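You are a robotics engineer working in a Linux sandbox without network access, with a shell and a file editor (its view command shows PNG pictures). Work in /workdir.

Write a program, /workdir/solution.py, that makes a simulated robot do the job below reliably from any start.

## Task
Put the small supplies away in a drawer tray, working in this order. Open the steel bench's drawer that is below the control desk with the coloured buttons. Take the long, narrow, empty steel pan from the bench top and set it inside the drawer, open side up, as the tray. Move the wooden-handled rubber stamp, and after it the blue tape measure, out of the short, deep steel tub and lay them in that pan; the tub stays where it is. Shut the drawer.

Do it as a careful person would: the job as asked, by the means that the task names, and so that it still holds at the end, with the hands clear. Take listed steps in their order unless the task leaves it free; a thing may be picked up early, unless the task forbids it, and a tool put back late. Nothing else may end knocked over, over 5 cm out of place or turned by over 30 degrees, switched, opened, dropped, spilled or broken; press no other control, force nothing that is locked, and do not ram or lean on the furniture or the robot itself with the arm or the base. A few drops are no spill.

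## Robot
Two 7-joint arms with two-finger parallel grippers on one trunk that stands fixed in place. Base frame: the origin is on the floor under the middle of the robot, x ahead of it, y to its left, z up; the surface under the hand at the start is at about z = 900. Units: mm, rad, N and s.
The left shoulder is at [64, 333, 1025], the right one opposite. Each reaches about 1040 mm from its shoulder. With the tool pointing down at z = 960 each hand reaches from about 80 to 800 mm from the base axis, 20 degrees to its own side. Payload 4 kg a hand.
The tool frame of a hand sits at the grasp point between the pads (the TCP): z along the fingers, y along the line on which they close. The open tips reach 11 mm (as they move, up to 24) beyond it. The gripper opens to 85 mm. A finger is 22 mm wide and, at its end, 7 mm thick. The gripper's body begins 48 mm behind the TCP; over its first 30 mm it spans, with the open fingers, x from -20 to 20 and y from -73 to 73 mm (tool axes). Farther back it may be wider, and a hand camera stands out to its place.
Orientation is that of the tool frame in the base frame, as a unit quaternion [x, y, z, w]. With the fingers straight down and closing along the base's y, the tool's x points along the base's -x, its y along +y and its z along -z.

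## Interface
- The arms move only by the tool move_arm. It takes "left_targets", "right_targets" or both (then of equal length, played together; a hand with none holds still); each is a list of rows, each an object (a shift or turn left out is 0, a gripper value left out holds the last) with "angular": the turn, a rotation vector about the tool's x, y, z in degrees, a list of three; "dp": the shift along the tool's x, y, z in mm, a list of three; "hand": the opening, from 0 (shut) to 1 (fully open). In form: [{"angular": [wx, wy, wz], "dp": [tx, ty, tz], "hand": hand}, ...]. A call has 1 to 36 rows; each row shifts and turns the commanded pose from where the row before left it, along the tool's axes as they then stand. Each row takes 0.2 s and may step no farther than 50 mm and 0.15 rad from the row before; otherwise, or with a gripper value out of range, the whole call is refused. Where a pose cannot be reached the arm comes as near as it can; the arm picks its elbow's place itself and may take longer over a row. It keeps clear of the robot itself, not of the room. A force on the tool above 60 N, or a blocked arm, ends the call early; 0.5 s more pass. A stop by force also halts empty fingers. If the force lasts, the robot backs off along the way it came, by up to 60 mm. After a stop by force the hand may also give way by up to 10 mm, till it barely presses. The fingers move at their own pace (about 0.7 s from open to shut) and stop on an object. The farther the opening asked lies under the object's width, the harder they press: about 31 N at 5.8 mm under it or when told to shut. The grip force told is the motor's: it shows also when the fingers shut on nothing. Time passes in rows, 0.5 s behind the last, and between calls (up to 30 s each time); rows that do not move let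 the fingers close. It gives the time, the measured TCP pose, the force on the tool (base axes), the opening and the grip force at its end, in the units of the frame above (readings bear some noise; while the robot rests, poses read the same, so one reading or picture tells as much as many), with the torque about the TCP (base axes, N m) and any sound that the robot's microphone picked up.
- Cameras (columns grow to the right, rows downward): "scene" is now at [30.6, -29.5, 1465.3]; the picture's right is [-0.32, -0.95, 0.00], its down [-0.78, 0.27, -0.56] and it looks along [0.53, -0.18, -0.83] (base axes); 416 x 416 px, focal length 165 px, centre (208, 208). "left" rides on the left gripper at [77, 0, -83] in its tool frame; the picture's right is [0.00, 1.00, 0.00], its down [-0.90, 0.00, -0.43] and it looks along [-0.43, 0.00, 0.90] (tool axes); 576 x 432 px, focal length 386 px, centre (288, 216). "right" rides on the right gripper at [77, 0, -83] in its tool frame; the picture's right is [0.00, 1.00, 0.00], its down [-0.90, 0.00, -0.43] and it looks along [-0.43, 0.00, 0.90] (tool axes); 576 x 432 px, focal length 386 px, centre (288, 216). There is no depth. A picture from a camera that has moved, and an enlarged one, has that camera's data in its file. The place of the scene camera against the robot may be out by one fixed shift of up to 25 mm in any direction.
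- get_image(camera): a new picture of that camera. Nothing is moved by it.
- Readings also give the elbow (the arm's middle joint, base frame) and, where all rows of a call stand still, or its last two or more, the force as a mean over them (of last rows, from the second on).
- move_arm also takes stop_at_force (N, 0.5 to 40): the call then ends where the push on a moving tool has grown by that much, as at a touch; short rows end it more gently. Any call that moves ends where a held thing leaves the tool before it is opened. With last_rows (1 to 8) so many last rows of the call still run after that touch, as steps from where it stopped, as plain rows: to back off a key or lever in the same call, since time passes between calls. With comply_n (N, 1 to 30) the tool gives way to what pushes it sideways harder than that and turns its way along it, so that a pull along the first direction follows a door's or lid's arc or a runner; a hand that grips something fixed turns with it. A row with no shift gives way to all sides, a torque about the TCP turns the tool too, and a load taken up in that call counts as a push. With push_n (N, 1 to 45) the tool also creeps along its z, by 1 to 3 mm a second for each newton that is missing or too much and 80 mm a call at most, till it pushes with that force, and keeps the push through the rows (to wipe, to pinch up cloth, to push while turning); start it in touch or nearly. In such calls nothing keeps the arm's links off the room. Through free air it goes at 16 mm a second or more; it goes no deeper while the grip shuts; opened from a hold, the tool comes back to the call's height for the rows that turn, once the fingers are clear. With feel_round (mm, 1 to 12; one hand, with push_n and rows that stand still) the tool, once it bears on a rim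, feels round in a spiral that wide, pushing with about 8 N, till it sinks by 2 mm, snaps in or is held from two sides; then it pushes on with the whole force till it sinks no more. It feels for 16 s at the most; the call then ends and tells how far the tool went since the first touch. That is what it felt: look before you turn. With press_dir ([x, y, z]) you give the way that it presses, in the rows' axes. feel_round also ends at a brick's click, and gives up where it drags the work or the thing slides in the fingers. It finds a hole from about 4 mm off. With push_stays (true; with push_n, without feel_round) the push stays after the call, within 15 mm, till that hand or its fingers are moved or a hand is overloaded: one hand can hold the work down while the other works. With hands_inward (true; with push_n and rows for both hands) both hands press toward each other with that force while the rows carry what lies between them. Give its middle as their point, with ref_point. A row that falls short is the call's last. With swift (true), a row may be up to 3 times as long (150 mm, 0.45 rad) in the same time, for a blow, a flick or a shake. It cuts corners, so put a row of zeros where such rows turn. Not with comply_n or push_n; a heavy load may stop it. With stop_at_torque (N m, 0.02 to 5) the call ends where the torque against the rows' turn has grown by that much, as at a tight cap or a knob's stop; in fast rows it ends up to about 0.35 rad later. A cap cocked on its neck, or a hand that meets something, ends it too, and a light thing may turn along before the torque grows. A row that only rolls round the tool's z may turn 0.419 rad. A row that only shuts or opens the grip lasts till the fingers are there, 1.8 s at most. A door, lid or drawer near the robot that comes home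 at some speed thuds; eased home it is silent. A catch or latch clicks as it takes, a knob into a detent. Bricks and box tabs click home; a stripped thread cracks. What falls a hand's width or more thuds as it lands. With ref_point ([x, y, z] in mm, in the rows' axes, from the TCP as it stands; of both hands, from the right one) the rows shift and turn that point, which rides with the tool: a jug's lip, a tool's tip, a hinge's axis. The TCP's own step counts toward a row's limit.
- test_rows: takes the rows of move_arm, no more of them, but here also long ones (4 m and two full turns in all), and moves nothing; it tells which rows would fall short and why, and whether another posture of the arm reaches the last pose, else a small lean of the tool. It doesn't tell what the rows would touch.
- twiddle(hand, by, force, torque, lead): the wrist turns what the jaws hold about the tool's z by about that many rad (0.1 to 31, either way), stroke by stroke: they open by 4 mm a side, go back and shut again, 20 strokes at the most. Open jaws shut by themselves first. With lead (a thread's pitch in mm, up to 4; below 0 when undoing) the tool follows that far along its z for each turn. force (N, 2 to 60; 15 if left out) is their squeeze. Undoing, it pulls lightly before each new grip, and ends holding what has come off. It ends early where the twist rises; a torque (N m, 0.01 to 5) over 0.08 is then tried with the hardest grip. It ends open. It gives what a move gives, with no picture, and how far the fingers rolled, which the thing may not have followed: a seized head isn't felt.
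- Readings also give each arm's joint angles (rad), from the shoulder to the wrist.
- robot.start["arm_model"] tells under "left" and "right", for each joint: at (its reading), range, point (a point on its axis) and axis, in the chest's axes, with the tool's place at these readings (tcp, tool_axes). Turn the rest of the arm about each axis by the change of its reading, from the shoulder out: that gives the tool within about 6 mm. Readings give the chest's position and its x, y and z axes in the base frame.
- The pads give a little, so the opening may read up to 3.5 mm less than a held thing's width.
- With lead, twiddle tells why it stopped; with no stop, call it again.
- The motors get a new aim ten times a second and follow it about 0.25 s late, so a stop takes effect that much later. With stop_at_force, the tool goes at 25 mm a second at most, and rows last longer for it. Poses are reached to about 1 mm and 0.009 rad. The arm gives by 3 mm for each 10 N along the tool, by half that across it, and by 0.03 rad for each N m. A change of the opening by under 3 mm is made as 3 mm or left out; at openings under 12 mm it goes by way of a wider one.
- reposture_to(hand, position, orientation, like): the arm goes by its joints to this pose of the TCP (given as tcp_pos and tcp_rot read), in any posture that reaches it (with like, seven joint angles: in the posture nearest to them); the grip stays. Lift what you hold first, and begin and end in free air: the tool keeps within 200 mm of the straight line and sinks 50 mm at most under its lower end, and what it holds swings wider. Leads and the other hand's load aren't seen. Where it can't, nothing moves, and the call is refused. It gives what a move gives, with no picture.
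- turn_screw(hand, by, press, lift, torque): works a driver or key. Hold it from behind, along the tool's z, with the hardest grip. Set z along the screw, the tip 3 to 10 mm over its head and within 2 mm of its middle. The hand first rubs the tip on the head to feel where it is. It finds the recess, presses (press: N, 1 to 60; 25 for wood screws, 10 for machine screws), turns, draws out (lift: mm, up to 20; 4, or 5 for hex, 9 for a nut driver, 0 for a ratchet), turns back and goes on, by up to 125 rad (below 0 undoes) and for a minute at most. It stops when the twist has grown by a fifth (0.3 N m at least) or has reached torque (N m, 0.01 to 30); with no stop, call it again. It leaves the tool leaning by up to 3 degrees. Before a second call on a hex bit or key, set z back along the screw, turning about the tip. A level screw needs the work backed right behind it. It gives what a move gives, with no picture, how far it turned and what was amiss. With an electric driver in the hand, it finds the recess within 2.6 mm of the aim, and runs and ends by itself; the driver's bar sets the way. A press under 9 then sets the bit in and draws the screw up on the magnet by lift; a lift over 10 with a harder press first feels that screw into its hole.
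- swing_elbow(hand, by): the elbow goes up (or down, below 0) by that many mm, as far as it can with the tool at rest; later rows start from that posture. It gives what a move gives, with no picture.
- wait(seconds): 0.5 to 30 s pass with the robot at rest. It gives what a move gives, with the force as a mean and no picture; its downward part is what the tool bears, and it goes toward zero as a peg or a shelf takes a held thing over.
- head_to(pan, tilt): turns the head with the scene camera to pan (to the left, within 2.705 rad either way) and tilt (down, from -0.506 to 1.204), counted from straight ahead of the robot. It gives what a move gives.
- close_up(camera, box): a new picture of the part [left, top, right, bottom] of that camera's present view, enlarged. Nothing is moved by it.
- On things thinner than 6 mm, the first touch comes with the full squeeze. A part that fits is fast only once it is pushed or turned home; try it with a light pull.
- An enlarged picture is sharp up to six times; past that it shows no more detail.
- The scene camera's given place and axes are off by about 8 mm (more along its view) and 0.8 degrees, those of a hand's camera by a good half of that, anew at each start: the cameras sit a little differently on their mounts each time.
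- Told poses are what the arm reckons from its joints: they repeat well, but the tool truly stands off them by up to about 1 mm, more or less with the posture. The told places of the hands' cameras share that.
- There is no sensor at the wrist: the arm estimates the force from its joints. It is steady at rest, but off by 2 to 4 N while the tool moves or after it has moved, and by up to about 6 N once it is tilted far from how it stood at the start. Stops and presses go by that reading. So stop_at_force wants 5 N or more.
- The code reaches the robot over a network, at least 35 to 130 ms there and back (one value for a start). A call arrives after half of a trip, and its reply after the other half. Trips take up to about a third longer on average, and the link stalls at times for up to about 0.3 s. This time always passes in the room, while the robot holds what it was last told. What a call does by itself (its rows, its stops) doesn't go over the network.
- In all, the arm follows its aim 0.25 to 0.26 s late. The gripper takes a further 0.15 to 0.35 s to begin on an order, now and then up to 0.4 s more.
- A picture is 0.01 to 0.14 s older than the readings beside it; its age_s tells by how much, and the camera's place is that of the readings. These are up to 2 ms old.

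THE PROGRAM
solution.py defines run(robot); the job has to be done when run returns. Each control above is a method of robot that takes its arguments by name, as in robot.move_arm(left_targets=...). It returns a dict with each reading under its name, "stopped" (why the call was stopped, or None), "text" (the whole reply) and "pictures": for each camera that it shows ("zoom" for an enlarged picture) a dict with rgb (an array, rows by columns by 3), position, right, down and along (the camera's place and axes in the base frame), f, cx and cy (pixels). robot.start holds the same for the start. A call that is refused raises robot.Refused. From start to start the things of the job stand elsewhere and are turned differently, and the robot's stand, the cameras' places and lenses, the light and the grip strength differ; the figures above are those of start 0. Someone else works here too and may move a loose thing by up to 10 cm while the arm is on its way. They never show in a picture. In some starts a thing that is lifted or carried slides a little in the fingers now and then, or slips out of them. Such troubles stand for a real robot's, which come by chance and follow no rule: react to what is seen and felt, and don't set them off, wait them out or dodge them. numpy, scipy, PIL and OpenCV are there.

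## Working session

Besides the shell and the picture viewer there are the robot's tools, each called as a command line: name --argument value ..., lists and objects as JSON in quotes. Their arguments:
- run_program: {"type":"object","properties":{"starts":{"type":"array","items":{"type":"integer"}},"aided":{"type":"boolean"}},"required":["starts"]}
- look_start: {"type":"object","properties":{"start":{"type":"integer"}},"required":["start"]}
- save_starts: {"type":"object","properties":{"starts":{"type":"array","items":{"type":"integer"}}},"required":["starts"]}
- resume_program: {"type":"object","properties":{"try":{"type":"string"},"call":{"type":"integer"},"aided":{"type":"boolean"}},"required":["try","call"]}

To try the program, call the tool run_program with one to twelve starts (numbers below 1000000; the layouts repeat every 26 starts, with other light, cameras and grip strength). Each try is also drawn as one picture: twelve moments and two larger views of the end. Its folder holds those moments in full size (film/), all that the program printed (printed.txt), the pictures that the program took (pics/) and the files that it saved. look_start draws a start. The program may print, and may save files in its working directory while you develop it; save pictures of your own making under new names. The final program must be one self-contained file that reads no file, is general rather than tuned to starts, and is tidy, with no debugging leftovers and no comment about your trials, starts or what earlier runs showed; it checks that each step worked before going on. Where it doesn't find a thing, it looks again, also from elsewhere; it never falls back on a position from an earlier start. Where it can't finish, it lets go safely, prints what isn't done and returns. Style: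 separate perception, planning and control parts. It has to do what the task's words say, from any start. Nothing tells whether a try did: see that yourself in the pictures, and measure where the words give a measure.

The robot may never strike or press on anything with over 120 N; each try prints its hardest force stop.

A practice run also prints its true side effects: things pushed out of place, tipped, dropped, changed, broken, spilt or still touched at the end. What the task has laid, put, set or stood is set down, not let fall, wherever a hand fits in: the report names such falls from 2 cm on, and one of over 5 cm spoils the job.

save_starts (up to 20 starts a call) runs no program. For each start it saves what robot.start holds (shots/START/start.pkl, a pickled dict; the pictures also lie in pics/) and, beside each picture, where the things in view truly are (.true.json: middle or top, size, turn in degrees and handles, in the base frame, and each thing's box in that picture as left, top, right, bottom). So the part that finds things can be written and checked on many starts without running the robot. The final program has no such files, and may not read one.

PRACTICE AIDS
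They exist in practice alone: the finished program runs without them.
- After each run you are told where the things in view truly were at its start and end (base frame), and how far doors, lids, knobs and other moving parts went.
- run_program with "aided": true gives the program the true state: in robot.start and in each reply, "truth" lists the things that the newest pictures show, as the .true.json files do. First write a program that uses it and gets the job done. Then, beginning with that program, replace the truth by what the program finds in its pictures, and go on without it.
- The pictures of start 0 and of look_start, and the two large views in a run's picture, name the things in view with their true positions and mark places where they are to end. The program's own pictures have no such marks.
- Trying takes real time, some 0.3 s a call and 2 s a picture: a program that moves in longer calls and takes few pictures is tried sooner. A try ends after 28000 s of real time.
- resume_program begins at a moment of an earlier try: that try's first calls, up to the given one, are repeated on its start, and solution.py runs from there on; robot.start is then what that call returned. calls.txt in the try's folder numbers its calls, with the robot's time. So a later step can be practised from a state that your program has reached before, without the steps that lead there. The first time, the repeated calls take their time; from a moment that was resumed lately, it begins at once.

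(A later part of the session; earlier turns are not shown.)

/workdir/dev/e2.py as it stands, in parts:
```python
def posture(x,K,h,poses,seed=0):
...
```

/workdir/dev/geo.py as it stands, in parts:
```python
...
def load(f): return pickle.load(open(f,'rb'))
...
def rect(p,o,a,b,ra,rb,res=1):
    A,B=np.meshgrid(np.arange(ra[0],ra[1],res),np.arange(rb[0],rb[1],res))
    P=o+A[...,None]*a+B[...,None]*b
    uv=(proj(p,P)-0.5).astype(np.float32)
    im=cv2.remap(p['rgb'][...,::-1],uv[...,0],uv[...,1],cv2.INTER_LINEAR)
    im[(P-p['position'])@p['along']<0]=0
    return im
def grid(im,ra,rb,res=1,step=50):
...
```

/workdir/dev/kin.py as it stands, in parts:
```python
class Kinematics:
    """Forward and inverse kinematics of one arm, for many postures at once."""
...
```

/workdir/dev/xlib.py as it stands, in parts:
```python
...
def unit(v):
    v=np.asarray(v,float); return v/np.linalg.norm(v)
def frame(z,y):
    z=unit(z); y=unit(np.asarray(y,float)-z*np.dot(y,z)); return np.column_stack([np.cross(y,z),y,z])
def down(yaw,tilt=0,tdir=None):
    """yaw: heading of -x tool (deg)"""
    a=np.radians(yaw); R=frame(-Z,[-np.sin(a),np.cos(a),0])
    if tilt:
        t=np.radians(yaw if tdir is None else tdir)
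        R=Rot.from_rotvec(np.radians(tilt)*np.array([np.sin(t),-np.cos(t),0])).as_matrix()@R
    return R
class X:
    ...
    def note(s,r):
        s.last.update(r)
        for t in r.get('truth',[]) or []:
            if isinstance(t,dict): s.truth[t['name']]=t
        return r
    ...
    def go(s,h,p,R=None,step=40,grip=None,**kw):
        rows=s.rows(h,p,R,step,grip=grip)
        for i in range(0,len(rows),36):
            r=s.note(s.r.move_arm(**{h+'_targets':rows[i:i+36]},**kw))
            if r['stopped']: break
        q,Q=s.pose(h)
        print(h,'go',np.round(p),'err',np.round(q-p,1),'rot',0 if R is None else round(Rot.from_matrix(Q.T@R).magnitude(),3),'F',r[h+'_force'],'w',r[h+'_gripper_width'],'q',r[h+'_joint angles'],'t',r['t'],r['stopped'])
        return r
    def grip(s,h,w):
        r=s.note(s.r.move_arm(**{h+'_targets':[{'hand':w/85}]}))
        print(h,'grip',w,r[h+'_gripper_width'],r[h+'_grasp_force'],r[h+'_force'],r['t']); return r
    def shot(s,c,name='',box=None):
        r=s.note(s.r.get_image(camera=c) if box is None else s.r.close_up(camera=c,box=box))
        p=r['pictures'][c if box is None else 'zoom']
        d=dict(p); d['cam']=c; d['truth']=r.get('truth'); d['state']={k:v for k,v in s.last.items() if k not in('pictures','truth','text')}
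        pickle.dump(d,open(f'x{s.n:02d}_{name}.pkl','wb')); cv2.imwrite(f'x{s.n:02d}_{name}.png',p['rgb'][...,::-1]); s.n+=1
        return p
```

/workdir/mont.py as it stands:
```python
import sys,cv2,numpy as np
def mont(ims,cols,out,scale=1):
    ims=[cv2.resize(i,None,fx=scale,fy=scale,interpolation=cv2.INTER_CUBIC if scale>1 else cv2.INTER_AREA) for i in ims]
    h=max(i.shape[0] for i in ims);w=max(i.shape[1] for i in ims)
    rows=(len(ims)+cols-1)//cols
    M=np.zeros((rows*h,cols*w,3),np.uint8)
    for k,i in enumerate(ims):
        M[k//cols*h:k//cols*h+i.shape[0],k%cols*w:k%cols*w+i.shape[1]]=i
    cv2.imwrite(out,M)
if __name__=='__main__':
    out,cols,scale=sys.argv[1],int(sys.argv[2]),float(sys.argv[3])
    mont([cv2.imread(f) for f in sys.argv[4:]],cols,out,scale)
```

View /workdir/v/a.png

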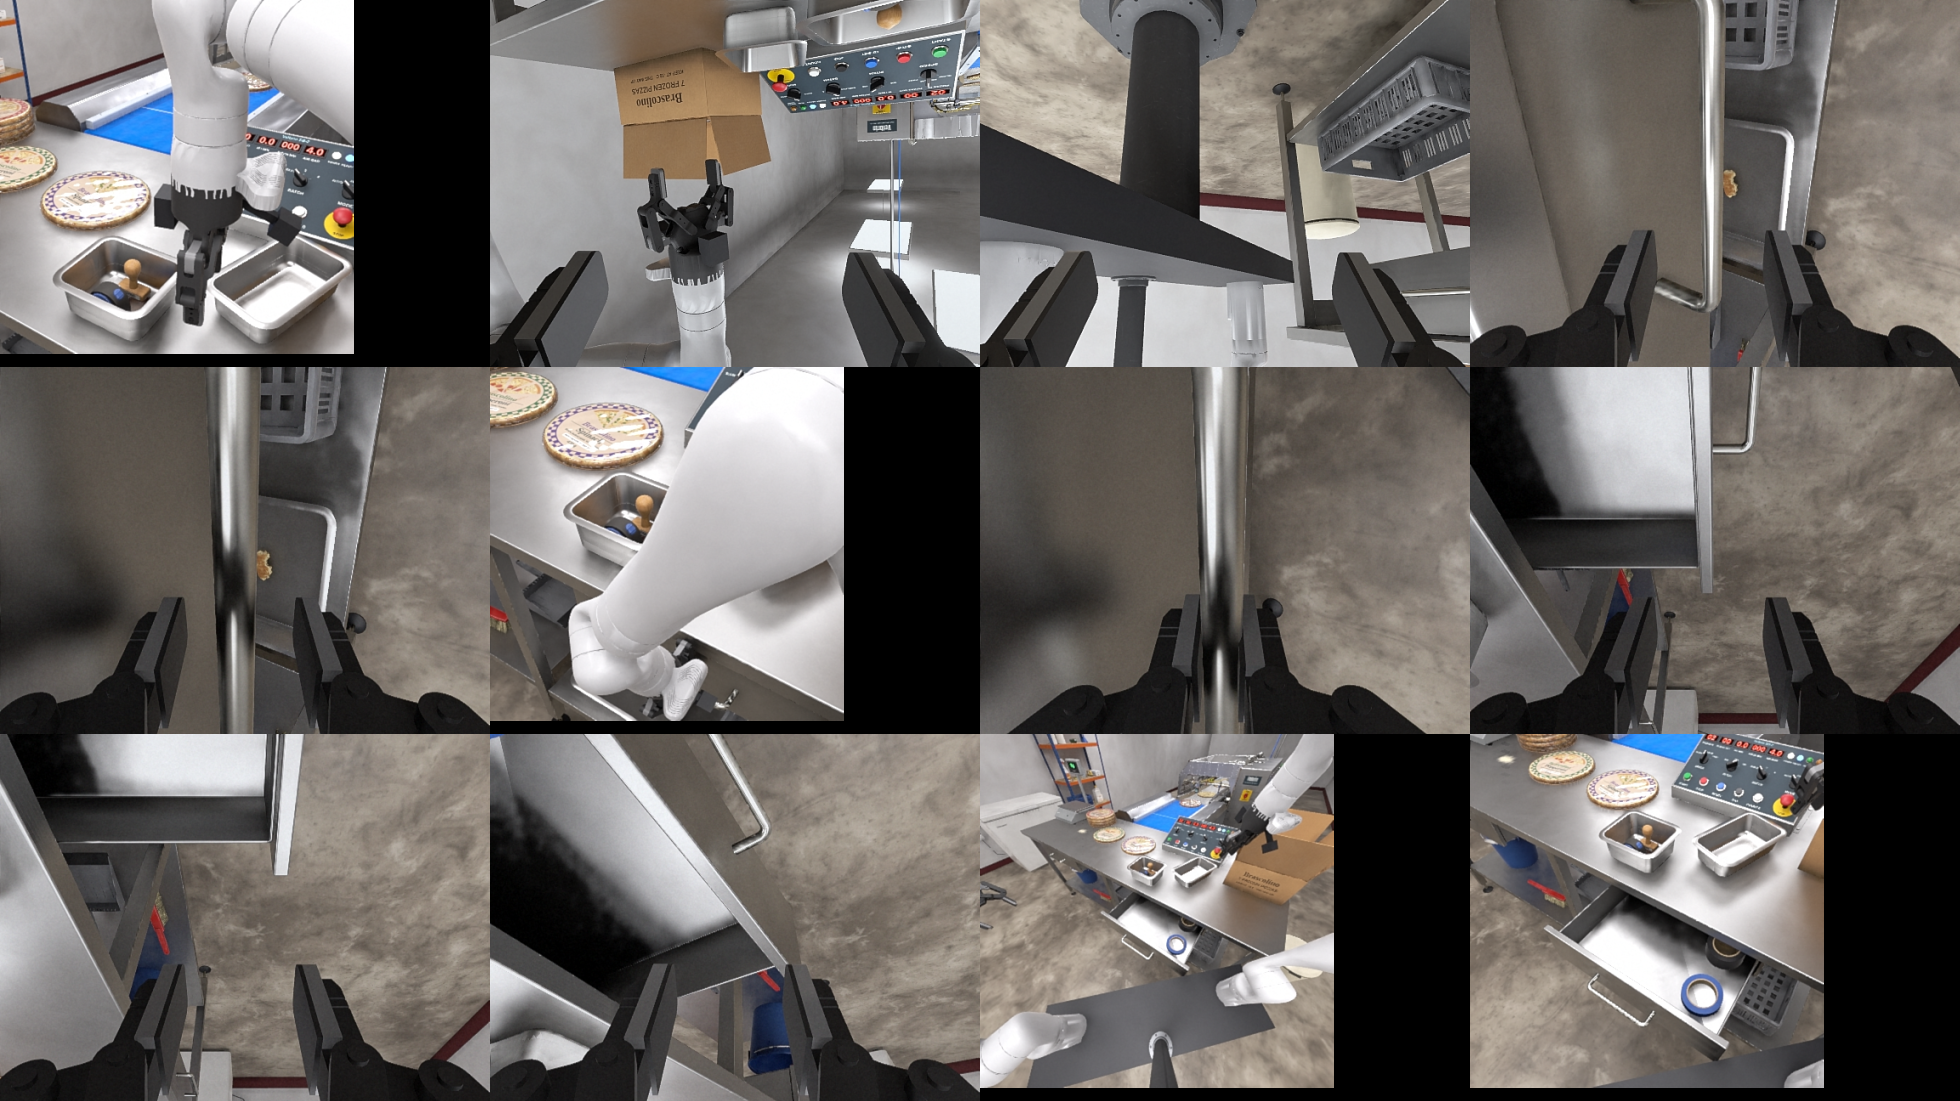

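```bash
cd /workdir; cat > t.py <<'E'
import sys; sys.path.insert(0,'dev')
from geo import *
from mont import mont
import glob,json
P=[load(f) for f in sorted(glob.glob('runs/005_start5/x*.pkl'))]
H=np.array([492,-110,790.]); n=np.array([-1,1,0])/2**.5; u=np.array([1,1,0])/2**.5
T={}
for p in P:
    for t in p['truth']: T[t['name']]=t
for k,t in T.items():
    if 'flap' not in k and k not in('small pan','small steel pan','rubber stamp','tape measure'): print(t)
ims=[]
for k,z in((7,856),(8,856),(11,856),(11,735)):
    ims.append(grid(rect(P[k],np.array([492,-110,z]),-u,n,(-320,320),(-100,300),1),(-320,320),(-100,300),1,50))
acc=[]
for s in range(32):
    p=load(f'shots/{s}/start.pkl')['pictures']['scene']
    acc.append(rect(p,np.array([0,0,897.]),np.array([0,-1,0]),np.array([-1,0,0]),(-640,640),(-400,400),2))
ims.append(grid(np.median(acc,0).astype(np.uint8),(-640,640),(-400,400),2,100))
ims.append(grid(rect(P[2],np.array([160,0,0.]),np.array([0,-1,0]),np.array([0,0,-1]),(-640,640),(-1200,-400),2),(-640,640),(-1200,-400),2,100))
mont(ims,3,'v/a.png')
E
python3 t.py
cat > dev/e3.py <<'E'
def run(robot):
    x=X(robot); K={s:Kinematics(robot.start,s) for s in('left','right')}
    posture(x,K,'left',[(np.array([450,450,1150.]),down(45))])
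    def pan():
        x.shot('scene','pan',[150,130,270,250]); t=x.truth['small steel pan']; print('   PAN',t['centre'],t['yaw'],t['tilt'],t['foot_top_z']); return t
    for kind,depth,inset in(('short',12,12),('short',25,12),('short',36,14),('long',25,12)):
        t=x.truth['small steel pan']; c=np.array(t['centre']); a=np.radians(t['yaw']); L=np.array([np.cos(a),np.sin(a),0]); W=np.cross(Z,L)
        e,half=(L,132.5) if kind=='short' else (W,81)
        if e[0]>0: e=-e
        g=c+e*(half-inset); g[2]=965-depth
        R=frame(-Z,e); R=R if R[1,0]<0 else frame(-Z,-e)
        print(kind,depth)
        posture(x,K,'right',[(g+Z*150,R),(g,R)])
        x.grip('right',50); x.go('right',g,R,step=20); x.grip('right',0); pan()
        x.go('right',g+Z*80,R,step=10); r=robot.wait(seconds=2); print(r['right_force'],r['right_ft_torque'],r['right_gripper_width']); pan(); x.shot('right','held')
        x.go('right',g+Z*2,R,step=10); x.grip('right',50); x.go('right',g+Z*150,R); pan()
E
cat dev/xlib.py dev/kin.py > solution.py; sed -n '/^def posture/,/^def run/p' dev/e2.py | head -n -1 > dev/post.py; cat dev/post.py dev/e3.py >> solution.py; sed -i "s/^        print(h,'go'/        if r['stopped'] or np.linalg.norm(q-p)>4: print(h,'go'/" solution.py dev/xlib.py
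```

```text
{'name': 'stationery drawer', 'centre': [456.0, -74.0, 771.0], 'handles': [[321.0, 61.0, 790.0]], 'moves': 'slides', 'axis': [-0.71, 0.71, 0.0], 'now': 241.7, 'shut_open': [0.0, 380.0]}
{'name': 'scrap tub', 'centre': [742.0, -78.0, 940.0], 'size': [200.0, 176.0, 80.0], 'yaw': -135.0, 'tilt': 0, 'foot_top_z': [900.0, 980.0]}
{'name': 'inside of the stationery drawer', 'top': [497.0, -115.0, 735.0], 'size': [470.0, 350.0], 'yaw': -135.0}
{'name': 'masking tape', 'centre': [324.0, -168.0, 747.0], 'size': [112.0, 112.0, 25.0], 'yaw': -135.0, 'tilt': 0, 'foot_top_z': [735.0, 760.0]}
{'name': 'duct tape', 'centre': [444.0, -274.0, 759.0], 'size': [115.0, 115.0, 48.0], 'yaw': -135.0, 'tilt': 0, 'foot_top_z': [735.0, 783.0]}
{'name': 'emergency stop', 'centre': [795.0, -549.0, 991.0], 'handles': [[794.0, -548.0, 996.0]], 'moves': 'slides', 'axis': [0.3, -0.3, -0.91], 'now': 0.0, 'shut_open': [0.0, 9.0]}
```

View /workdir/v/a.png

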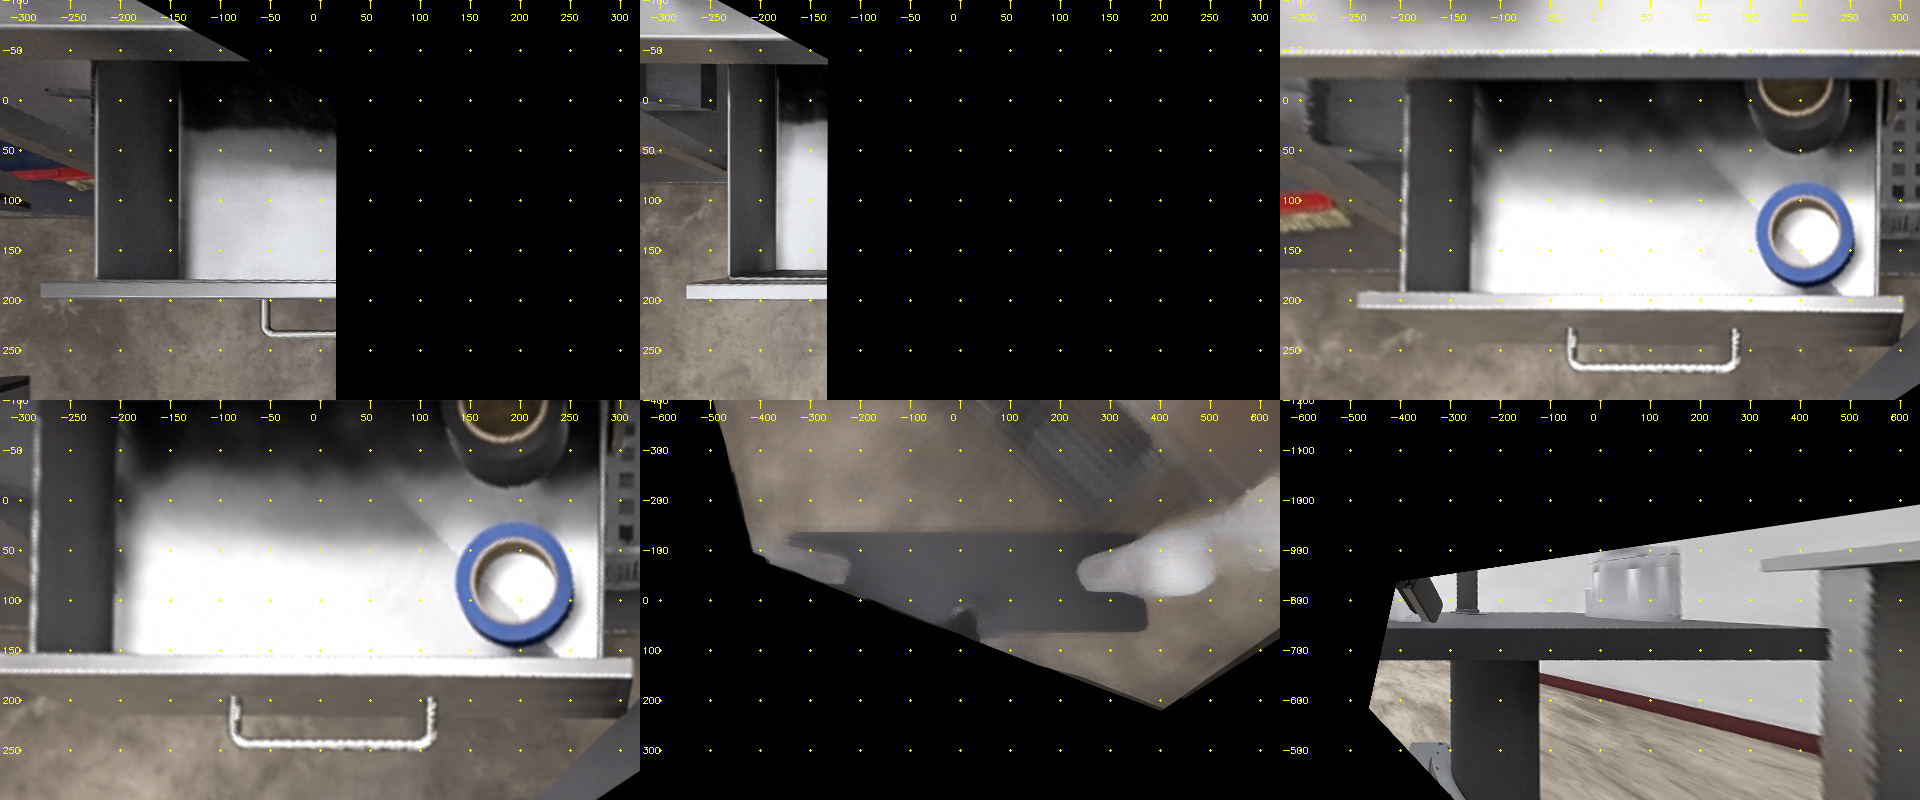

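run_program --starts '[1]' --aided true

```text
start 1: the program ran to its end; ended at 80 s after 53 calls; force stops 0; side effects: none; picture: runs/006_start1/film.png
truly, at the start (base frame, mm): stationery drawer middle [662.0, -280.0, 771.0], slid to 0.0 (shut 0.0, open 380.0); small steel pan middle [500.0, -340.0, 932.0], turned -122.0 degrees; rubber stamp middle [803.0, -138.0, 943.0], turned -135.0 degrees; small pan top [500.0, -340.0, 904.0], turned -122.0 degrees; tape measure middle [753.0, -88.0, 937.0], turned -135.0 degrees; front flap of the packing case middle [504.0, -652.0, 1141.0], turned to 100.0 degrees (shut 0.0, open 125.0); left flap of the packing case middle [741.0, -652.0, 1137.0], turned to 100.0 degrees (shut 0.0, open 125.0); packing case middle [622.0, -771.0, 980.0], turned -135.0 degrees; scrap tub middle [778.0, -113.0, 940.0], turned -135.0 degrees; emergency stop middle [831.0, -585.0, 991.0], slid to 0.0 (shut 0.0, open 9.0)
truly, at the end (base frame, mm): stationery drawer middle [662.0, -280.0, 771.0], slid to 0.0 (shut 0.0, open 380.0); small steel pan middle [441.0, -407.0, 932.0], turned -122.0 degrees; rubber stamp middle [803.0, -138.0, 943.0], turned -135.0 degrees; small pan top [441.0, -407.0, 904.0], turned -122.0 degrees; tape measure middle [753.0, -88.0, 937.0], turned -135.0 degrees; front flap of the packing case middle [504.0, -652.0, 1141.0], turned to 100.0 degrees (shut 0.0, open 125.0)
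truly, parts that move: stationery drawer slides from 0 (shut) to 380 (open) mm: 0 at the start, 0 to 0 on the way, 0 at the end; front flap of the packing case turns from 0 (shut) to 125 (open) degrees: 100 at the start, 100 to 100 on the way, 100 at the end; left flap of the packing case turns from 0 (shut) to 125 (open) degrees: 100 at the start, 100 to 100 on the way, 100 at the end; emergency stop slides from 0 (shut) to 9 (open) mm: 0 at the start, 0 to 0 on the way, 0 at the end; right flap of the packing case turns from 0 (shut) to 125 (open) degrees: 100 at the start, 100 to 100 on the way, 100 at the end
242196 1418.1014032189325
  -> [0.29, 0.215, 0.747, 1.482, -0.147, 1.504, -0.099] [436.1, -442.1, 1103.2] 11.8 None
right grip 50 50.5 0.0 [0.2, 1.2, 0.1] 13.2
right grip 0 19.2 29.9 [-0.2, -0.9, 2.7] 16.7
   PAN [501.0, -339.0, 934.0] -122.0 1 [900.0, 967.0]
[-0.1, -0.3, -4.4] [-0.25, 0.24, -0.27] 15.5
   PAN [493.0, -352.0, 971.0] -122.0 21 [893.0, 1049.0]
right grip 50 49.9 0.0 [0.8, 0.4, -1.6] 25.5
right go [ 436. -442. 1103.] err [ 3.7  5.6 -1.5] rot 0.046 F [0.1, -0.7, -1.1] w 49.9 q [0.374, 0.232, 0.803, 1.477, -0.12, 1.503, -0.136] t 26.8 None
   PAN [491.0, -353.0, 932.0] -122.0 0 [900.0, 965.0]
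short 25
posture [ 0.25  0.2   0.74  1.53 -0.14  1.46 -0.07] 0.584512199694913 1418.5924888240668
  -> [0.227, 0.202, 0.702, 1.531, -0.129, 1.459, -0.08] [426.8, -454.6, 1089.9] 28.2 None
right grip 50 49.9 0.0 [1.4, 0.5, 0.5] 29.0
right grip 0 0.0 24.1 [0.4, 0.4, 0.6] 32.7
   PAN [441.0, -407.0, 932.0] -122.0 0 [900.0, 965.0]
[1.0, -0.2, -1.0] [-0.02, 0.15, -0.33] 0.0
   PAN [441.0, -407.0, 932.0] -122.0 0 [900.0, 965.0]
right grip 50 50.5 0.0 [1.1, 0.7, 0.6] 41.1
   PAN [441.0, -407.0, 932.0] -122.0 0 [900.0, 965.0]
short 36
posture [ 0.03  0.14  0.63  1.63 -0.08  1.4   0.05] 0.5665542236745873 1425.4650787886649
  -> [0.019, 0.134, 0.627, 1.628, -0.086, 1.407, 0.063] [377.7, -507.6, 1078.9] 43.9 None
right grip 50 50.5 0.1 [1.5, 0.4, -0.9] 44.6
right grip 0 20.8 24.8 [0.7, 0.9, 2.6] 48.7
   PAN [442.0, -406.0, 933.0] -122.0 0 [900.0, 966.0]
[0.7, 0.5, -4.7] [-0.35, 0.28, -0.34] 13.6
   PAN [437.0, -415.0, 968.0] -122.0 20 [893.0, 1043.0]
right grip 50 49.9 0.1 [0.6, -1.1, 0.8] 57.1
   PAN [441.0, -407.0, 932.0] -122.0 0 [900.0, 965.0]
long 25
posture [ 0.04  0.03  0.17  1.69 -0.01  1.42 -1.99] 0.48515271545612615 1438.9631397700339
  -> [0.143, 0.026, 0.279, 1.693, -0.005, 1.422, -1.991] [382.8, -370.5, 1089.8] 65.3 None
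right grip 50 49.9 0.1 [0.9, -0.5, -0.8] 66.1
right grip 0 17.7 26.6 [1.0, -0.2, 4.9] 69.6
   PAN [440.0, -407.0, 933.0] -122.0 1 [900.0, 967.0]
[0.1, -0.7, -4.7] [0.2, 0.18, -0.3] 14.3
   PAN [436.0, -404.0, 993.0] -122.0 13 [943.0, 1043.0]
right go [ 382. -370.  942.] err [ 1.8 -0.2  5. ] rot 0.049 F [-1.1, 0.3, 9.3] w 15.5 q [0.056, 0.138, 0.187, 2.065, -0.009, 0.897, -1.997] t 76.6 None
right grip 50 50.5 0.1 [0.4, -0.7, 0.5] 79.0
right go [ 382. -370. 1090.] err [-1.2 -0.2 -5.9] rot 0.003 F [0.6, 0.2, -0.1] w 50.5 q [0.059, 0.026, 0.194, 1.71, -0.002, 1.405, -1.993] t 80.3 None
   PAN [441.0, -407.0, 932.0] -122.0 0 [900.0, 965.0]
```

```bash
cd /workdir
cat > dev/e3.py <<'E'
def run(robot):
    x=X(robot); K={s:Kinematics(robot.start,s) for s in('left','right')}
    posture(x,K,'left',[(np.array([450,450,1150.]),down(45))])
    def pan():
        x.note(robot.get_image(camera='scene')); t=x.truth['small steel pan']; print('   PAN',t['centre'],t['yaw'],t['tilt'],t['foot_top_z']); return t
    def grip(w):
        r=x.note(robot.move_arm(right_targets=[{'hand':w/85}])); return r
    first=True
    for kind,depth,inset,lean in(('short',30,12,15),('short',30,10,22),('short',30,8,28),('short',20,8,28),('long',28,12,13),('long',28,10,20)):
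        t=x.truth['small steel pan']; c=np.array(t['centre']); a=np.radians(t['yaw']); L=np.array([np.cos(a),np.sin(a),0]); W=np.cross(Z,L)
        e,half=(L,132.5) if kind=='short' else (W,81)
        if e[0]>0: e=-e
        z=-Z*np.cos(np.radians(lean))-e*np.sin(np.radians(lean))
        g=c+e*(half-inset); g[2]=965; g=g+z*depth
        R=frame(z,e); R=R if R[1,0]<0 else frame(z,-e)
        print(kind,depth,lean)
        if first or kind=='long': posture(x,K,'right',[(g-z*150,R),(g,R)])
        else: x.go('right',g-z*100,R)
        first=False
        grip(50); x.go('right',g,R,step=20); r=grip(0); print('  w',r['right_gripper_width'],r['right_force']); pan()
        x.go('right',g+Z*150,R,step=15); r=robot.wait(seconds=2); print('  up',r['right_force'],r['right_ft_torque'],r['right_gripper_width']); pan(); x.shot('right','held')
        x.go('right',g+Z*150+L*100,R,step=30);x.go('right',g+Z*150,R,step=30); pan()
        x.go('right',g+Z*2,R,step=10); grip(50); x.go('right',g-z*100,R); pan()
    S=np.array(x.truth['rubber stamp']['centre']); T=np.array(x.truth['tape measure']['centre'])
    R=down(45,30); z=R[:,2]
    posture(x,K,'right',[(S+Z*120-z*100,R),(S+Z*22,R)])
    x.shot('right','obj'); x.go('right',S+Z*22-z*80); x.shot('right','obj'); x.go('right',T+Z*22-z*60); x.shot('right','obj'); x.shot('right','objz',[188,150,388,350])
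    x.go('right',S+Z*22-z*80); grip(50); x.go('right',S+Z*22); x.shot('right','obj'); r=grip(0); print(r['right_gripper_width']); x.go('right',S+Z*130); x.shot('right','obj');x.shot('scene','objz',[110,100,190,180])
E
cat dev/xlib.py dev/kin.py dev/post.py dev/e3.py | sed 's/; print(.posture.*//; s/^    print(.  ->.*//' > solution.py
```

```text
(no output)
```

run_program --starts '[3]' --aided true

```text
start 3: the program ran to its end; ended at 167 s after 112 calls; force stops 0; side effects: stamp is still touched; picture: runs/007_start3/film.png
truly, at the start (base frame, mm): stationery drawer middle [662.0, -280.0, 771.0], slid to 0.0 (shut 0.0, open 380.0); small steel pan middle [458.0, -386.0, 932.0], turned -139.0 degrees; rubber stamp middle [803.0, -138.0, 943.0], turned -135.0 degrees; small pan top [458.0, -386.0, 904.0], turned -139.0 degrees; tape measure middle [753.0, -88.0, 937.0], turned -135.0 degrees; front flap of the packing case middle [504.0, -652.0, 1141.0], turned to 100.0 degrees (shut 0.0, open 125.0); scrap tub middle [778.0, -113.0, 940.0], turned -135.0 degrees
truly, at the end (base frame, mm): stationery drawer middle [662.0, -280.0, 771.0], slid to 0.0 (shut 0.0, open 380.0); small steel pan middle [483.0, -380.0, 933.0], turned -139.0 degrees; rubber stamp middle [803.0, -138.0, 1048.0], turned -134.0 degrees; small pan top [483.0, -380.0, 904.0], turned -139.0 degrees; tape measure middle [756.0, -90.0, 937.0], turned -134.0 degrees; scrap tub middle [782.0, -115.0, 940.0], turned -134.0 degrees; wrapped pizza middle [1179.0, -97.0, 910.0], turned -147.0 degrees; pitch dial middle [1053.0, -479.0, 1013.0], turned to 100.0 degrees (shut 0.0, open 100.0)
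truly, parts that move: stationery drawer slides from 0 (shut) to 380 (open) mm: 0 at the start, 0 to 0 on the way, 0 at the end; front flap of the packing case turns from 0 (shut) to 125 (open) degrees: 100 at the start, 100 to 100 on the way, 100 at the end; right flap of the packing case turns from 0 (shut) to 125 (open) degrees: 100 at the start, 100 to 100 on the way, 100 at the end; left flap of the packing case turns from 0 (shut) to 125 (open) degrees: 100 at the start, 100 to 100 on the way, 100 at the end; pitch dial turns from 0 (shut) to 100 (open) degrees: 100 at the start, 100 to 100 on the way, 100 at the end
short 30 15
  w 13.6 [-0.7, -0.9, 2.0]
   PAN [462.0, -383.0, 933.0] -139.0 0 [900.0, 965.0]
  up [0.6, 0.4, -4.2] [-0.37, 0.52, 0.12] 13.2
   PAN [461.0, -386.0, 1073.0] -139.0 4 [1030.0, 1115.0]
   PAN [461.0, -386.0, 1073.0] -139.0 4 [1031.0, 1115.0]
   PAN [464.0, -385.0, 933.0] -139.0 0 [900.0, 965.0]
short 30 22
  w 13.2 [2.4, -0.5, 1.2]
   PAN [467.0, -381.0, 937.0] -139.0 2 [899.0, 975.0]
  up [0.5, -0.2, -3.6] [-0.47, 0.52, 0.09] 13.2
   PAN [466.0, -383.0, 1092.0] -139.0 4 [1049.0, 1135.0]
   PAN [467.0, -380.0, 1089.0] -139.0 3 [1049.0, 1129.0]
   PAN [467.0, -380.0, 933.0] -139.0 0 [900.0, 965.0]
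short 30 28
  w 13.2 [1.0, 1.3, 0.9]
   PAN [472.0, -376.0, 948.0] -139.0 8 [898.0, 998.0]
  up [0.1, -0.5, -3.7] [-0.32, 0.35, 0.14] 13.2
   PAN [469.0, -378.0, 1102.0] -139.0 9 [1048.0, 1156.0]
   PAN [471.0, -375.0, 1100.0] -139.0 9 [1047.0, 1152.0]
   PAN [473.0, -376.0, 933.0] -139.0 0 [900.0, 965.0]
short 20 28
  w 14.4 [0.5, 0.1, 1.7]
   PAN [475.0, -374.0, 942.0] -139.0 5 [899.0, 985.0]
  up [1.0, -0.2, -4.2] [-0.39, 0.45, 0.12] 14.4
   PAN [474.0, -375.0, 1097.0] -139.0 6 [1050.0, 1143.0]
   PAN [475.0, -373.0, 1093.0] -139.0 5 [1048.0, 1139.0]
   PAN [476.0, -374.0, 933.0] -139.0 0 [900.0, 965.0]
long 28 13
  w 13.6 [-0.1, 0.1, 0.3]
   PAN [479.0, -377.0, 933.0] -139.0 0 [900.0, 965.0]
  up [0.2, -0.6, -3.7] [0.27, 0.24, 0.03] 13.6
   PAN [477.0, -375.0, 1080.0] -139.0 2 [1043.0, 1116.0]
   PAN [479.0, -376.0, 1079.0] -139.0 3 [1040.0, 1118.0]
   PAN [479.0, -376.0, 932.0] -139.0 0 [900.0, 965.0]
long 28 20
  w 13.2 [0.1, -0.9, 0.9]
   PAN [482.0, -379.0, 933.0] -139.0 0 [900.0, 966.0]
  up [-0.4, -0.7, -3.7] [0.32, 0.05, 0.21] 13.2
   PAN [479.0, -378.0, 1085.0] -139.0 1 [1051.0, 1120.0]
   PAN [481.0, -379.0, 1084.0] -139.0 1 [1050.0, 1118.0]
   PAN [483.0, -380.0, 933.0] -139.0 0 [900.0, 965.0]
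30.4
```

```bash
cd /workdir/runs/007_start3; ls x*.png | tr '\n' ' '; python3 /workdir/mont.py /workdir/v/a.png 3 1 x00*.png x05*.png x06*.png x07*.png x08*.png x09*.png x10*.png x11*.png x12*.png
```

```text
x00_held.png x01_held.png x02_held.png x03_held.png x04_held.png x05_held.png x06_obj.png x07_obj.png x08_obj.png x09_objz.png x10_obj.png x11_obj.png x12_objz.png 
```

View /workdir/v/a.png

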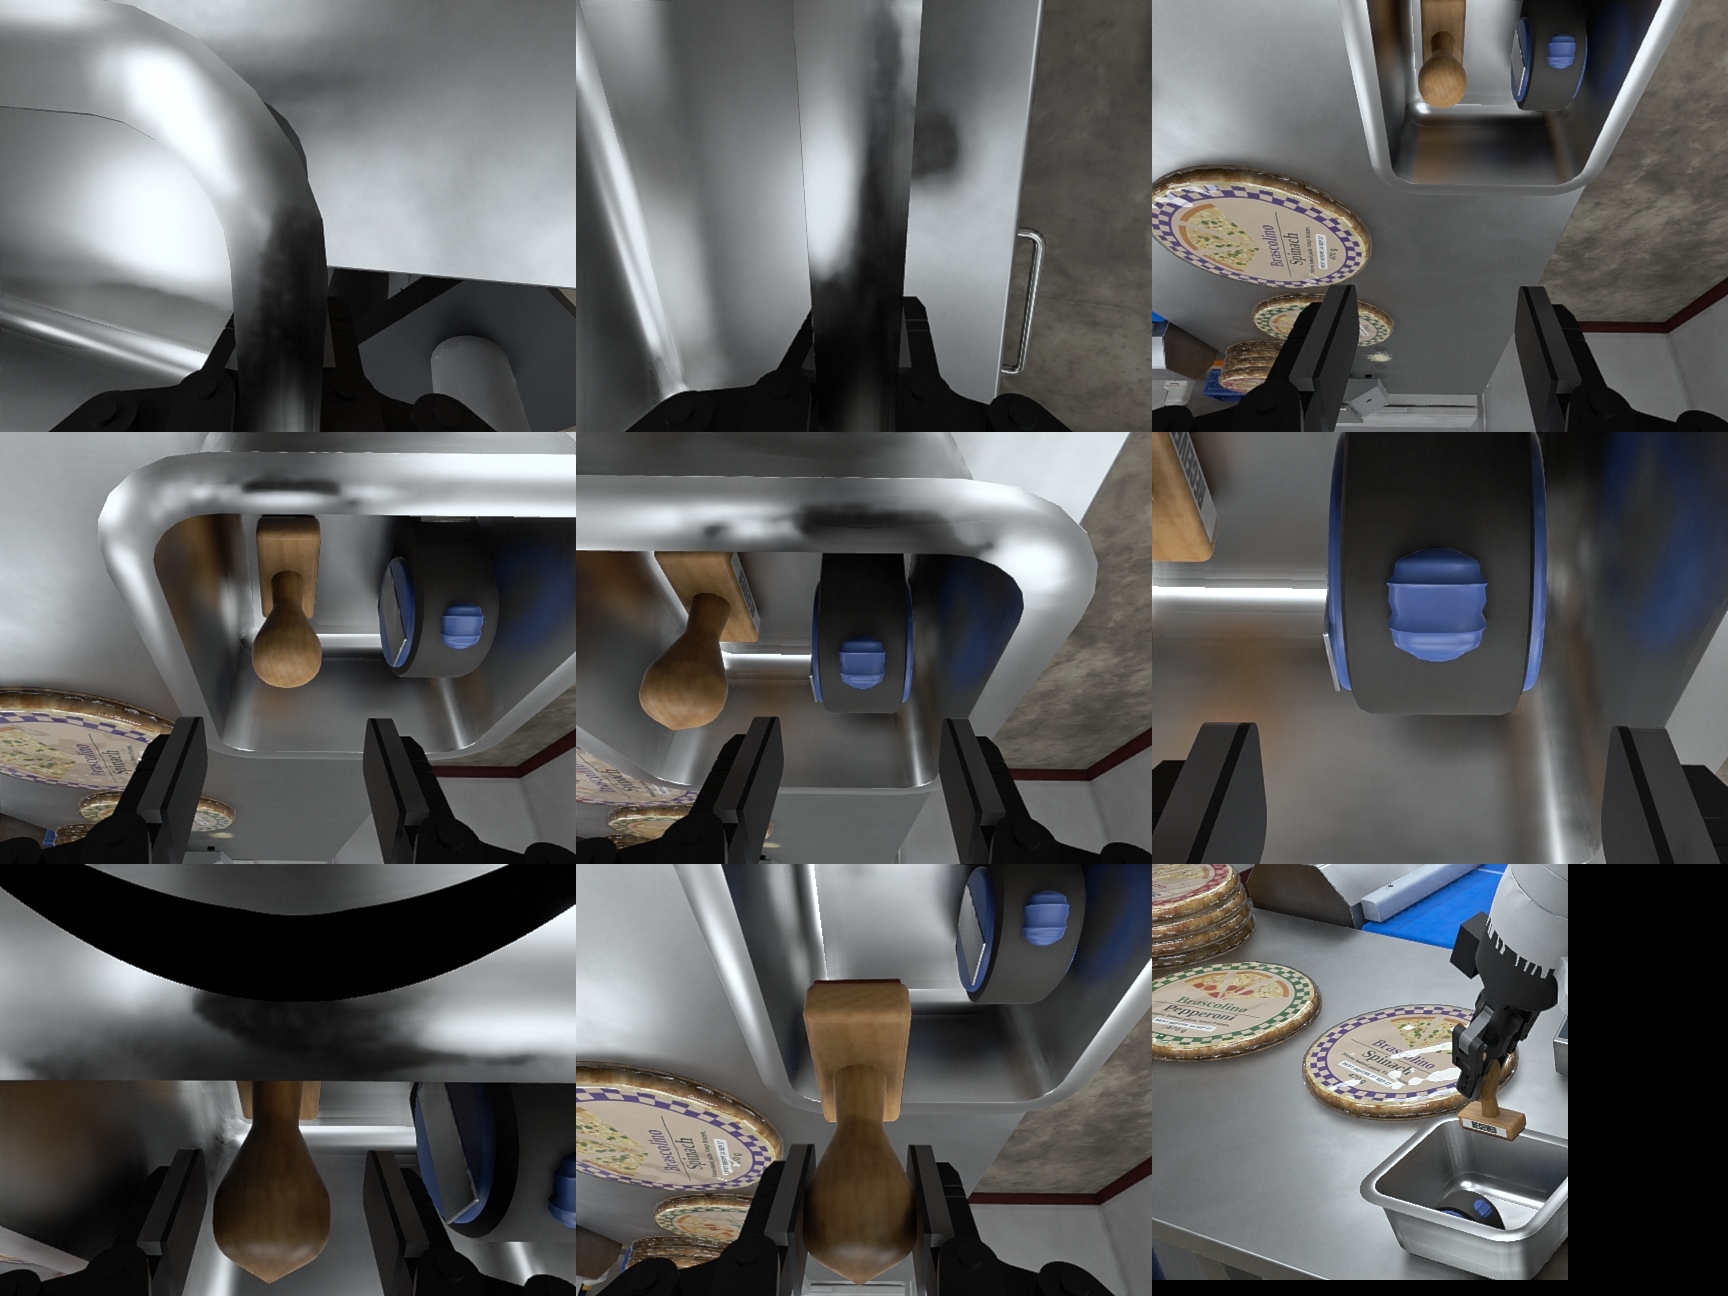

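```bash
cd /workdir
cat > dev/e3.py <<'E'
def run(robot):
    x=X(robot); K={s:Kinematics(robot.start,s) for s in('left','right')}
    def grip(w):
        r=x.note(robot.move_arm(right_targets=[{'hand':w/85}])); return r
    def aim(c,t,up):
        a=unit(np.array(t)-c); d=unit(-np.array(up)+a*np.dot(up,a)); r=np.cross(d,a)
        R=np.column_stack([r,d,a])@np.array([[0,1,0],[-.9025,0,-.4307],[-.4307,0,.9025]]); return np.array(c)-R@[77,0,-83],R
    S=np.array(x.truth['rubber stamp']['centre']); T=np.array(x.truth['tape measure']['centre'])
    posture(x,K,'left',[(np.array([450,450,1150.]),down(45))])
    P=np.array([560,-40,1050.]); u=unit([1,1,0]); n=unit([-1,1,0])
    R=down(225,20,45); z=R[:,2]
    posture(x,K,'right',[(S+Z*22-z*150,R),(S+Z*22,R),(S+Z*130,R),(P,R)]); x.shot('right','tub'); x.go('right',T+Z*22-z*150); x.shot('right','tub')
    x.go('right',P,down(225)); grip(42)
    posture(x,K,'left',[aim(P+u*330+Z*40,P+Z*40,-Z)]); x.shot('left','front',[144,60,432,276])
    posture(x,K,'left',[aim(P+n*330+Z*40,P+Z*60,-Z)]); x.shot('left','side')
    x.go('right',S+Z*22-z*100,R); x.go('right',S+Z*22); print(grip(0)['right_gripper_width']); x.go('right',S+Z*130); x.go('right',P,R); x.shot('left','stamp',[188,100,388,250]); 
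    x.go('right',P-n*200-u*100,R); x.go('right',P-n*200-u*100-Z*87,R); grip(42); x.go('right',P-n*200-u*100+Z*50,R)
    G=T+Z*20
    x.go('right',G-z*100,R); x.go('right',G,step=10);x.shot('right','tape'); r=grip(0); print(r['right_gripper_width'],r['right_force']); x.go('right',G+Z*130); x.go('right',P,R); x.shot('left','tape',[188,100,388,250])
    posture(x,K,'left',[aim(P+u*330+Z*40,P+Z*40,-Z)]); x.shot('left','tape',[188,60,388,210])
E
cat dev/xlib.py dev/kin.py dev/post.py dev/e3.py | sed 's/; print(.posture.*//; s/^    print(.  ->.*//' > solution.py
```

```text
(no output)
```

run_program --starts '[2]' --aided true

```text
start 2: the program crashed; ended at 3 s after 1 calls; force stops 0; side effects: none; picture: runs/008_start2/film.png
truly, at the start (base frame, mm): stationery drawer middle [662.0, -209.0, 771.0], slid to 0.0 (shut 0.0, open 380.0); small steel pan middle [612.0, -254.0, 932.0], turned -153.0 degrees; rubber stamp middle [803.0, -67.0, 943.0], turned -135.0 degrees; small pan top [612.0, -254.0, 904.0], turned -153.0 degrees; tape measure middle [753.0, -18.0, 937.0], turned -135.0 degrees; front flap of the packing case middle [504.0, -582.0, 1141.0], turned to 100.0 degrees (shut 0.0, open 125.0)
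truly, at the end (base frame, mm): stationery drawer middle [662.0, -209.0, 771.0], slid to 0.0 (shut 0.0, open 380.0); small steel pan middle [612.0, -254.0, 932.0], turned -153.0 degrees; rubber stamp middle [803.0, -67.0, 943.0], turned -135.0 degrees; small pan top [612.0, -254.0, 904.0], turned -153.0 degrees; tape measure middle [753.0, -18.0, 937.0], turned -135.0 degrees; front flap of the packing case middle [504.0, -582.0, 1141.0], turned to 100.0 degrees (shut 0.0, open 125.0)
truly, parts that move: stationery drawer slides from 0 (shut) to 380 (open) mm: 0 at the start, 0 to 0 on the way, 0 at the end; front flap of the packing case turns from 0 (shut) to 125 (open) degrees: 100 at the start, 100 to 100 on the way, 100 at the end
Traceback (most recent call last):
  File "solution.py", line 123, in run
    posture(x,K,'right',[(S+Z*22-z*150,R),(S+Z*22,R),(S+Z*130,R),(P,R)]); x.shot('right','tub'); x.go('right',T+Z*22-z*150); x.shot('right','tub')
    ~~~~~~~^^^^^^^^^^^^^^^^^^^^^^^^^^^^^^^^^^^^^^^^^^^^^^^^^^^^^^^^^^^^^
  File "solution.py", line 107, in posture
    q,ok=k.solve(q,p0+t*(p-p0),R0@Rot.from_rotvec(rv*t).as_matrix(),rounds=8)
         ~~~~~~~^^^^^^^^^^^^^^^^^^^^^^^^^^^^^^^^^^^^^^^^^^^^^^^^^^^^^^^^^^^^^
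  File "solution.py", line 89, in solve
    if step == rounds or size.max() < 1e-3:
                         ~~~~~~~~^^
ValueError: zero-size array to reduction operation maximum which has no identity
```

```bash
cd /workdir; sed -i 's/R=down(225,20,45)/R=down(225,30,45)/; s/x.go(.right.,P,down(225)); grip(42)/x.go("right",P,down(225,15,45)); grip(42)/' solution.py
```

```text
(no output)
```

run_program --starts '[2]' --aided true

```text
start 2: the program crashed; ended at 15 s after 7 calls; force stops 0; side effects: none; picture: runs/009_start2/film.png
truly, at the start (base frame, mm): stationery drawer middle [662.0, -209.0, 771.0], slid to 0.0 (shut 0.0, open 380.0); small steel pan middle [612.0, -254.0, 932.0], turned -153.0 degrees; rubber stamp middle [803.0, -67.0, 943.0], turned -135.0 degrees; small pan top [612.0, -254.0, 904.0], turned -153.0 degrees; tape measure middle [753.0, -18.0, 937.0], turned -135.0 degrees; front flap of the packing case middle [504.0, -582.0, 1141.0], turned to 100.0 degrees (shut 0.0, open 125.0)
truly, at the end (base frame, mm): stationery drawer middle [662.0, -209.0, 771.0], slid to 0.0 (shut 0.0, open 380.0); small steel pan middle [612.0, -254.0, 932.0], turned -153.0 degrees; small pan top [612.0, -254.0, 904.0], turned -153.0 degrees; tape measure middle [753.0, -18.0, 937.0], turned -135.0 degrees; scrap tub middle [778.0, -42.0, 940.0], turned -135.0 degrees
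truly, parts that move: stationery drawer slides from 0 (shut) to 380 (open) mm: 0 at the start, 0 to 0 on the way, 0 at the end; front flap of the packing case turns from 0 (shut) to 125 (open) degrees: 100 at the start, 100 to 100 on the way, 100 at the end; pitch dial turns from 0 (shut) to 100 (open) degrees: 100 at the start, 100 to 100 on the way, 100 at the end; batch dial turns from 0 (shut) to 100 (open) degrees: -0 at the start, -0 to -0 on the way, -0 at the end; speed dial turns from 0 (shut) to 100 (open) degrees: 50 at the start, 50 to 50 on the way, 50 at the end
Traceback (most recent call last):
  File "solution.py", line 125, in run
    posture(x,K,'left',[aim(P+u*330+Z*40,P+Z*40,-Z)]); x.shot('left','front',[144,60,432,276])
    ~~~~~~~^^^^^^^^^^^^^^^^^^^^^^^^^^^^^^^^^^^^^^^^^^
  File "solution.py", line 109, in posture
    c=np.abs(s-q0).sum(1)*0.2-3*np.minimum(m,0.4)-el/100; i=c.argmin()
                                                            ~~~~~~~~^^
ValueError: attempt to get argmin of an empty sequence
```

```bash
cd /workdir; python3 - <<'E'
s=open('solution.py').read()
s=s.replace("""    posture(x,K,'left',[aim(P+u*330+Z*40,P+Z*40,-Z)]); x.shot('left','front',[144,60,432,276])
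    posture(x,K,'left',[aim(P+n*330+Z*40,P+Z*60,-Z)]); x.shot('left','side')
""","""    posture(x,K,'left',[aim(P+n*250+Z*40,P+Z*40,-Z)]); x.shot('left','side')
    x.go('right',P,down(135)); x.shot('left','front',[144,80,432,296]); x.go('right',P,R)
""")
s=s.replace("""posture(x,K,'left',[aim(P+u*330+Z*40,P+Z*40,-Z)]); x.shot('left','tape',[188,60,388,210])""","""x.go('right',P,down(135,30,-45)); x.shot('left','tape',[188,60,388,210])""").replace('[188,100,388,250]','[168,0,408,180]').replace('[188,60,388,210]','[168,0,408,180]').replace('P=np.array([560,-40,1050.])','P=np.array([600,-30,1060.])')
open('solution.py','w').write(s)
E
```

```text
(no output)
```

run_program --starts '[2]' --aided true

```text
start 2: the program ran to its end; ended at 55 s after 31 calls; force stops 0; side effects: tape measure is still touched; picture: runs/010_start2/film.png
truly, at the start (base frame, mm): stationery drawer middle [662.0, -209.0, 771.0], slid to 0.0 (shut 0.0, open 380.0); small steel pan middle [612.0, -254.0, 932.0], turned -153.0 degrees; rubber stamp middle [803.0, -67.0, 943.0], turned -135.0 degrees; small pan top [612.0, -254.0, 904.0], turned -153.0 degrees; tape measure middle [753.0, -18.0, 937.0], turned -135.0 degrees; front flap of the packing case middle [504.0, -582.0, 1141.0], turned to 100.0 degrees (shut 0.0, open 125.0)
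truly, at the end (base frame, mm): stationery drawer middle [662.0, -209.0, 771.0], slid to 0.0 (shut 0.0, open 380.0); small steel pan middle [612.0, -254.0, 933.0], turned -153.0 degrees; rubber stamp middle [670.0, -241.0, 943.0], turned -135.0 degrees; small pan top [612.0, -254.0, 904.0], turned -153.0 degrees; tape measure middle [601.0, -30.0, 1029.0], turned 135.0 degrees; scrap tub middle [779.0, -41.0, 940.0], turned -135.0 degrees
truly, parts that move: stationery drawer slides from 0 (shut) to 380 (open) mm: 0 at the start, 0 to 0 on the way, 0 at the end; front flap of the packing case turns from 0 (shut) to 125 (open) degrees: 100 at the start, 100 to 100 on the way, 100 at the end; pitch dial turns from 0 (shut) to 100 (open) degrees: 100 at the start, 100 to 100 on the way, 100 at the end; batch dial turns from 0 (shut) to 100 (open) degrees: -0 at the start, -0 to -0 on the way, -0 at the end; speed dial turns from 0 (shut) to 100 (open) degrees: 50 at the start, 50 to 50 on the way, 50 at the end; reset button slides from 0 (shut) to 5 (open) mm: -0 at the start, -0 to -0 on the way, -0 at the end; stop button slides from 0 (shut) to 5 (open) mm: -0 at the start, -0 to -0 on the way, -0 at the end; jog button slides from 0 (shut) to 5 (open) mm: -0 at the start, -0 to -0 on the way, -0 at the end
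31.2
right go [753. -18. 957.] err [ 0.8 -2.2 10.8] rot 0 F [-1.3, -6.8, 12.1] w 42.8 q [0.574, 0.874, 0.611, 0.991, -0.874, 1.025, 0.873] t 46.2 None
32.0 [-1.4, -4.5, 12.3]
right go [ 753.  -18. 1087.] err [ -0.9   0.8 -12.5] rot 0 F [3.5, 0.1, -4.9] w 32.0 q [0.534, 0.836, 0.635, 0.695, -0.778, 1.286, 0.668] t 48.7 None
```

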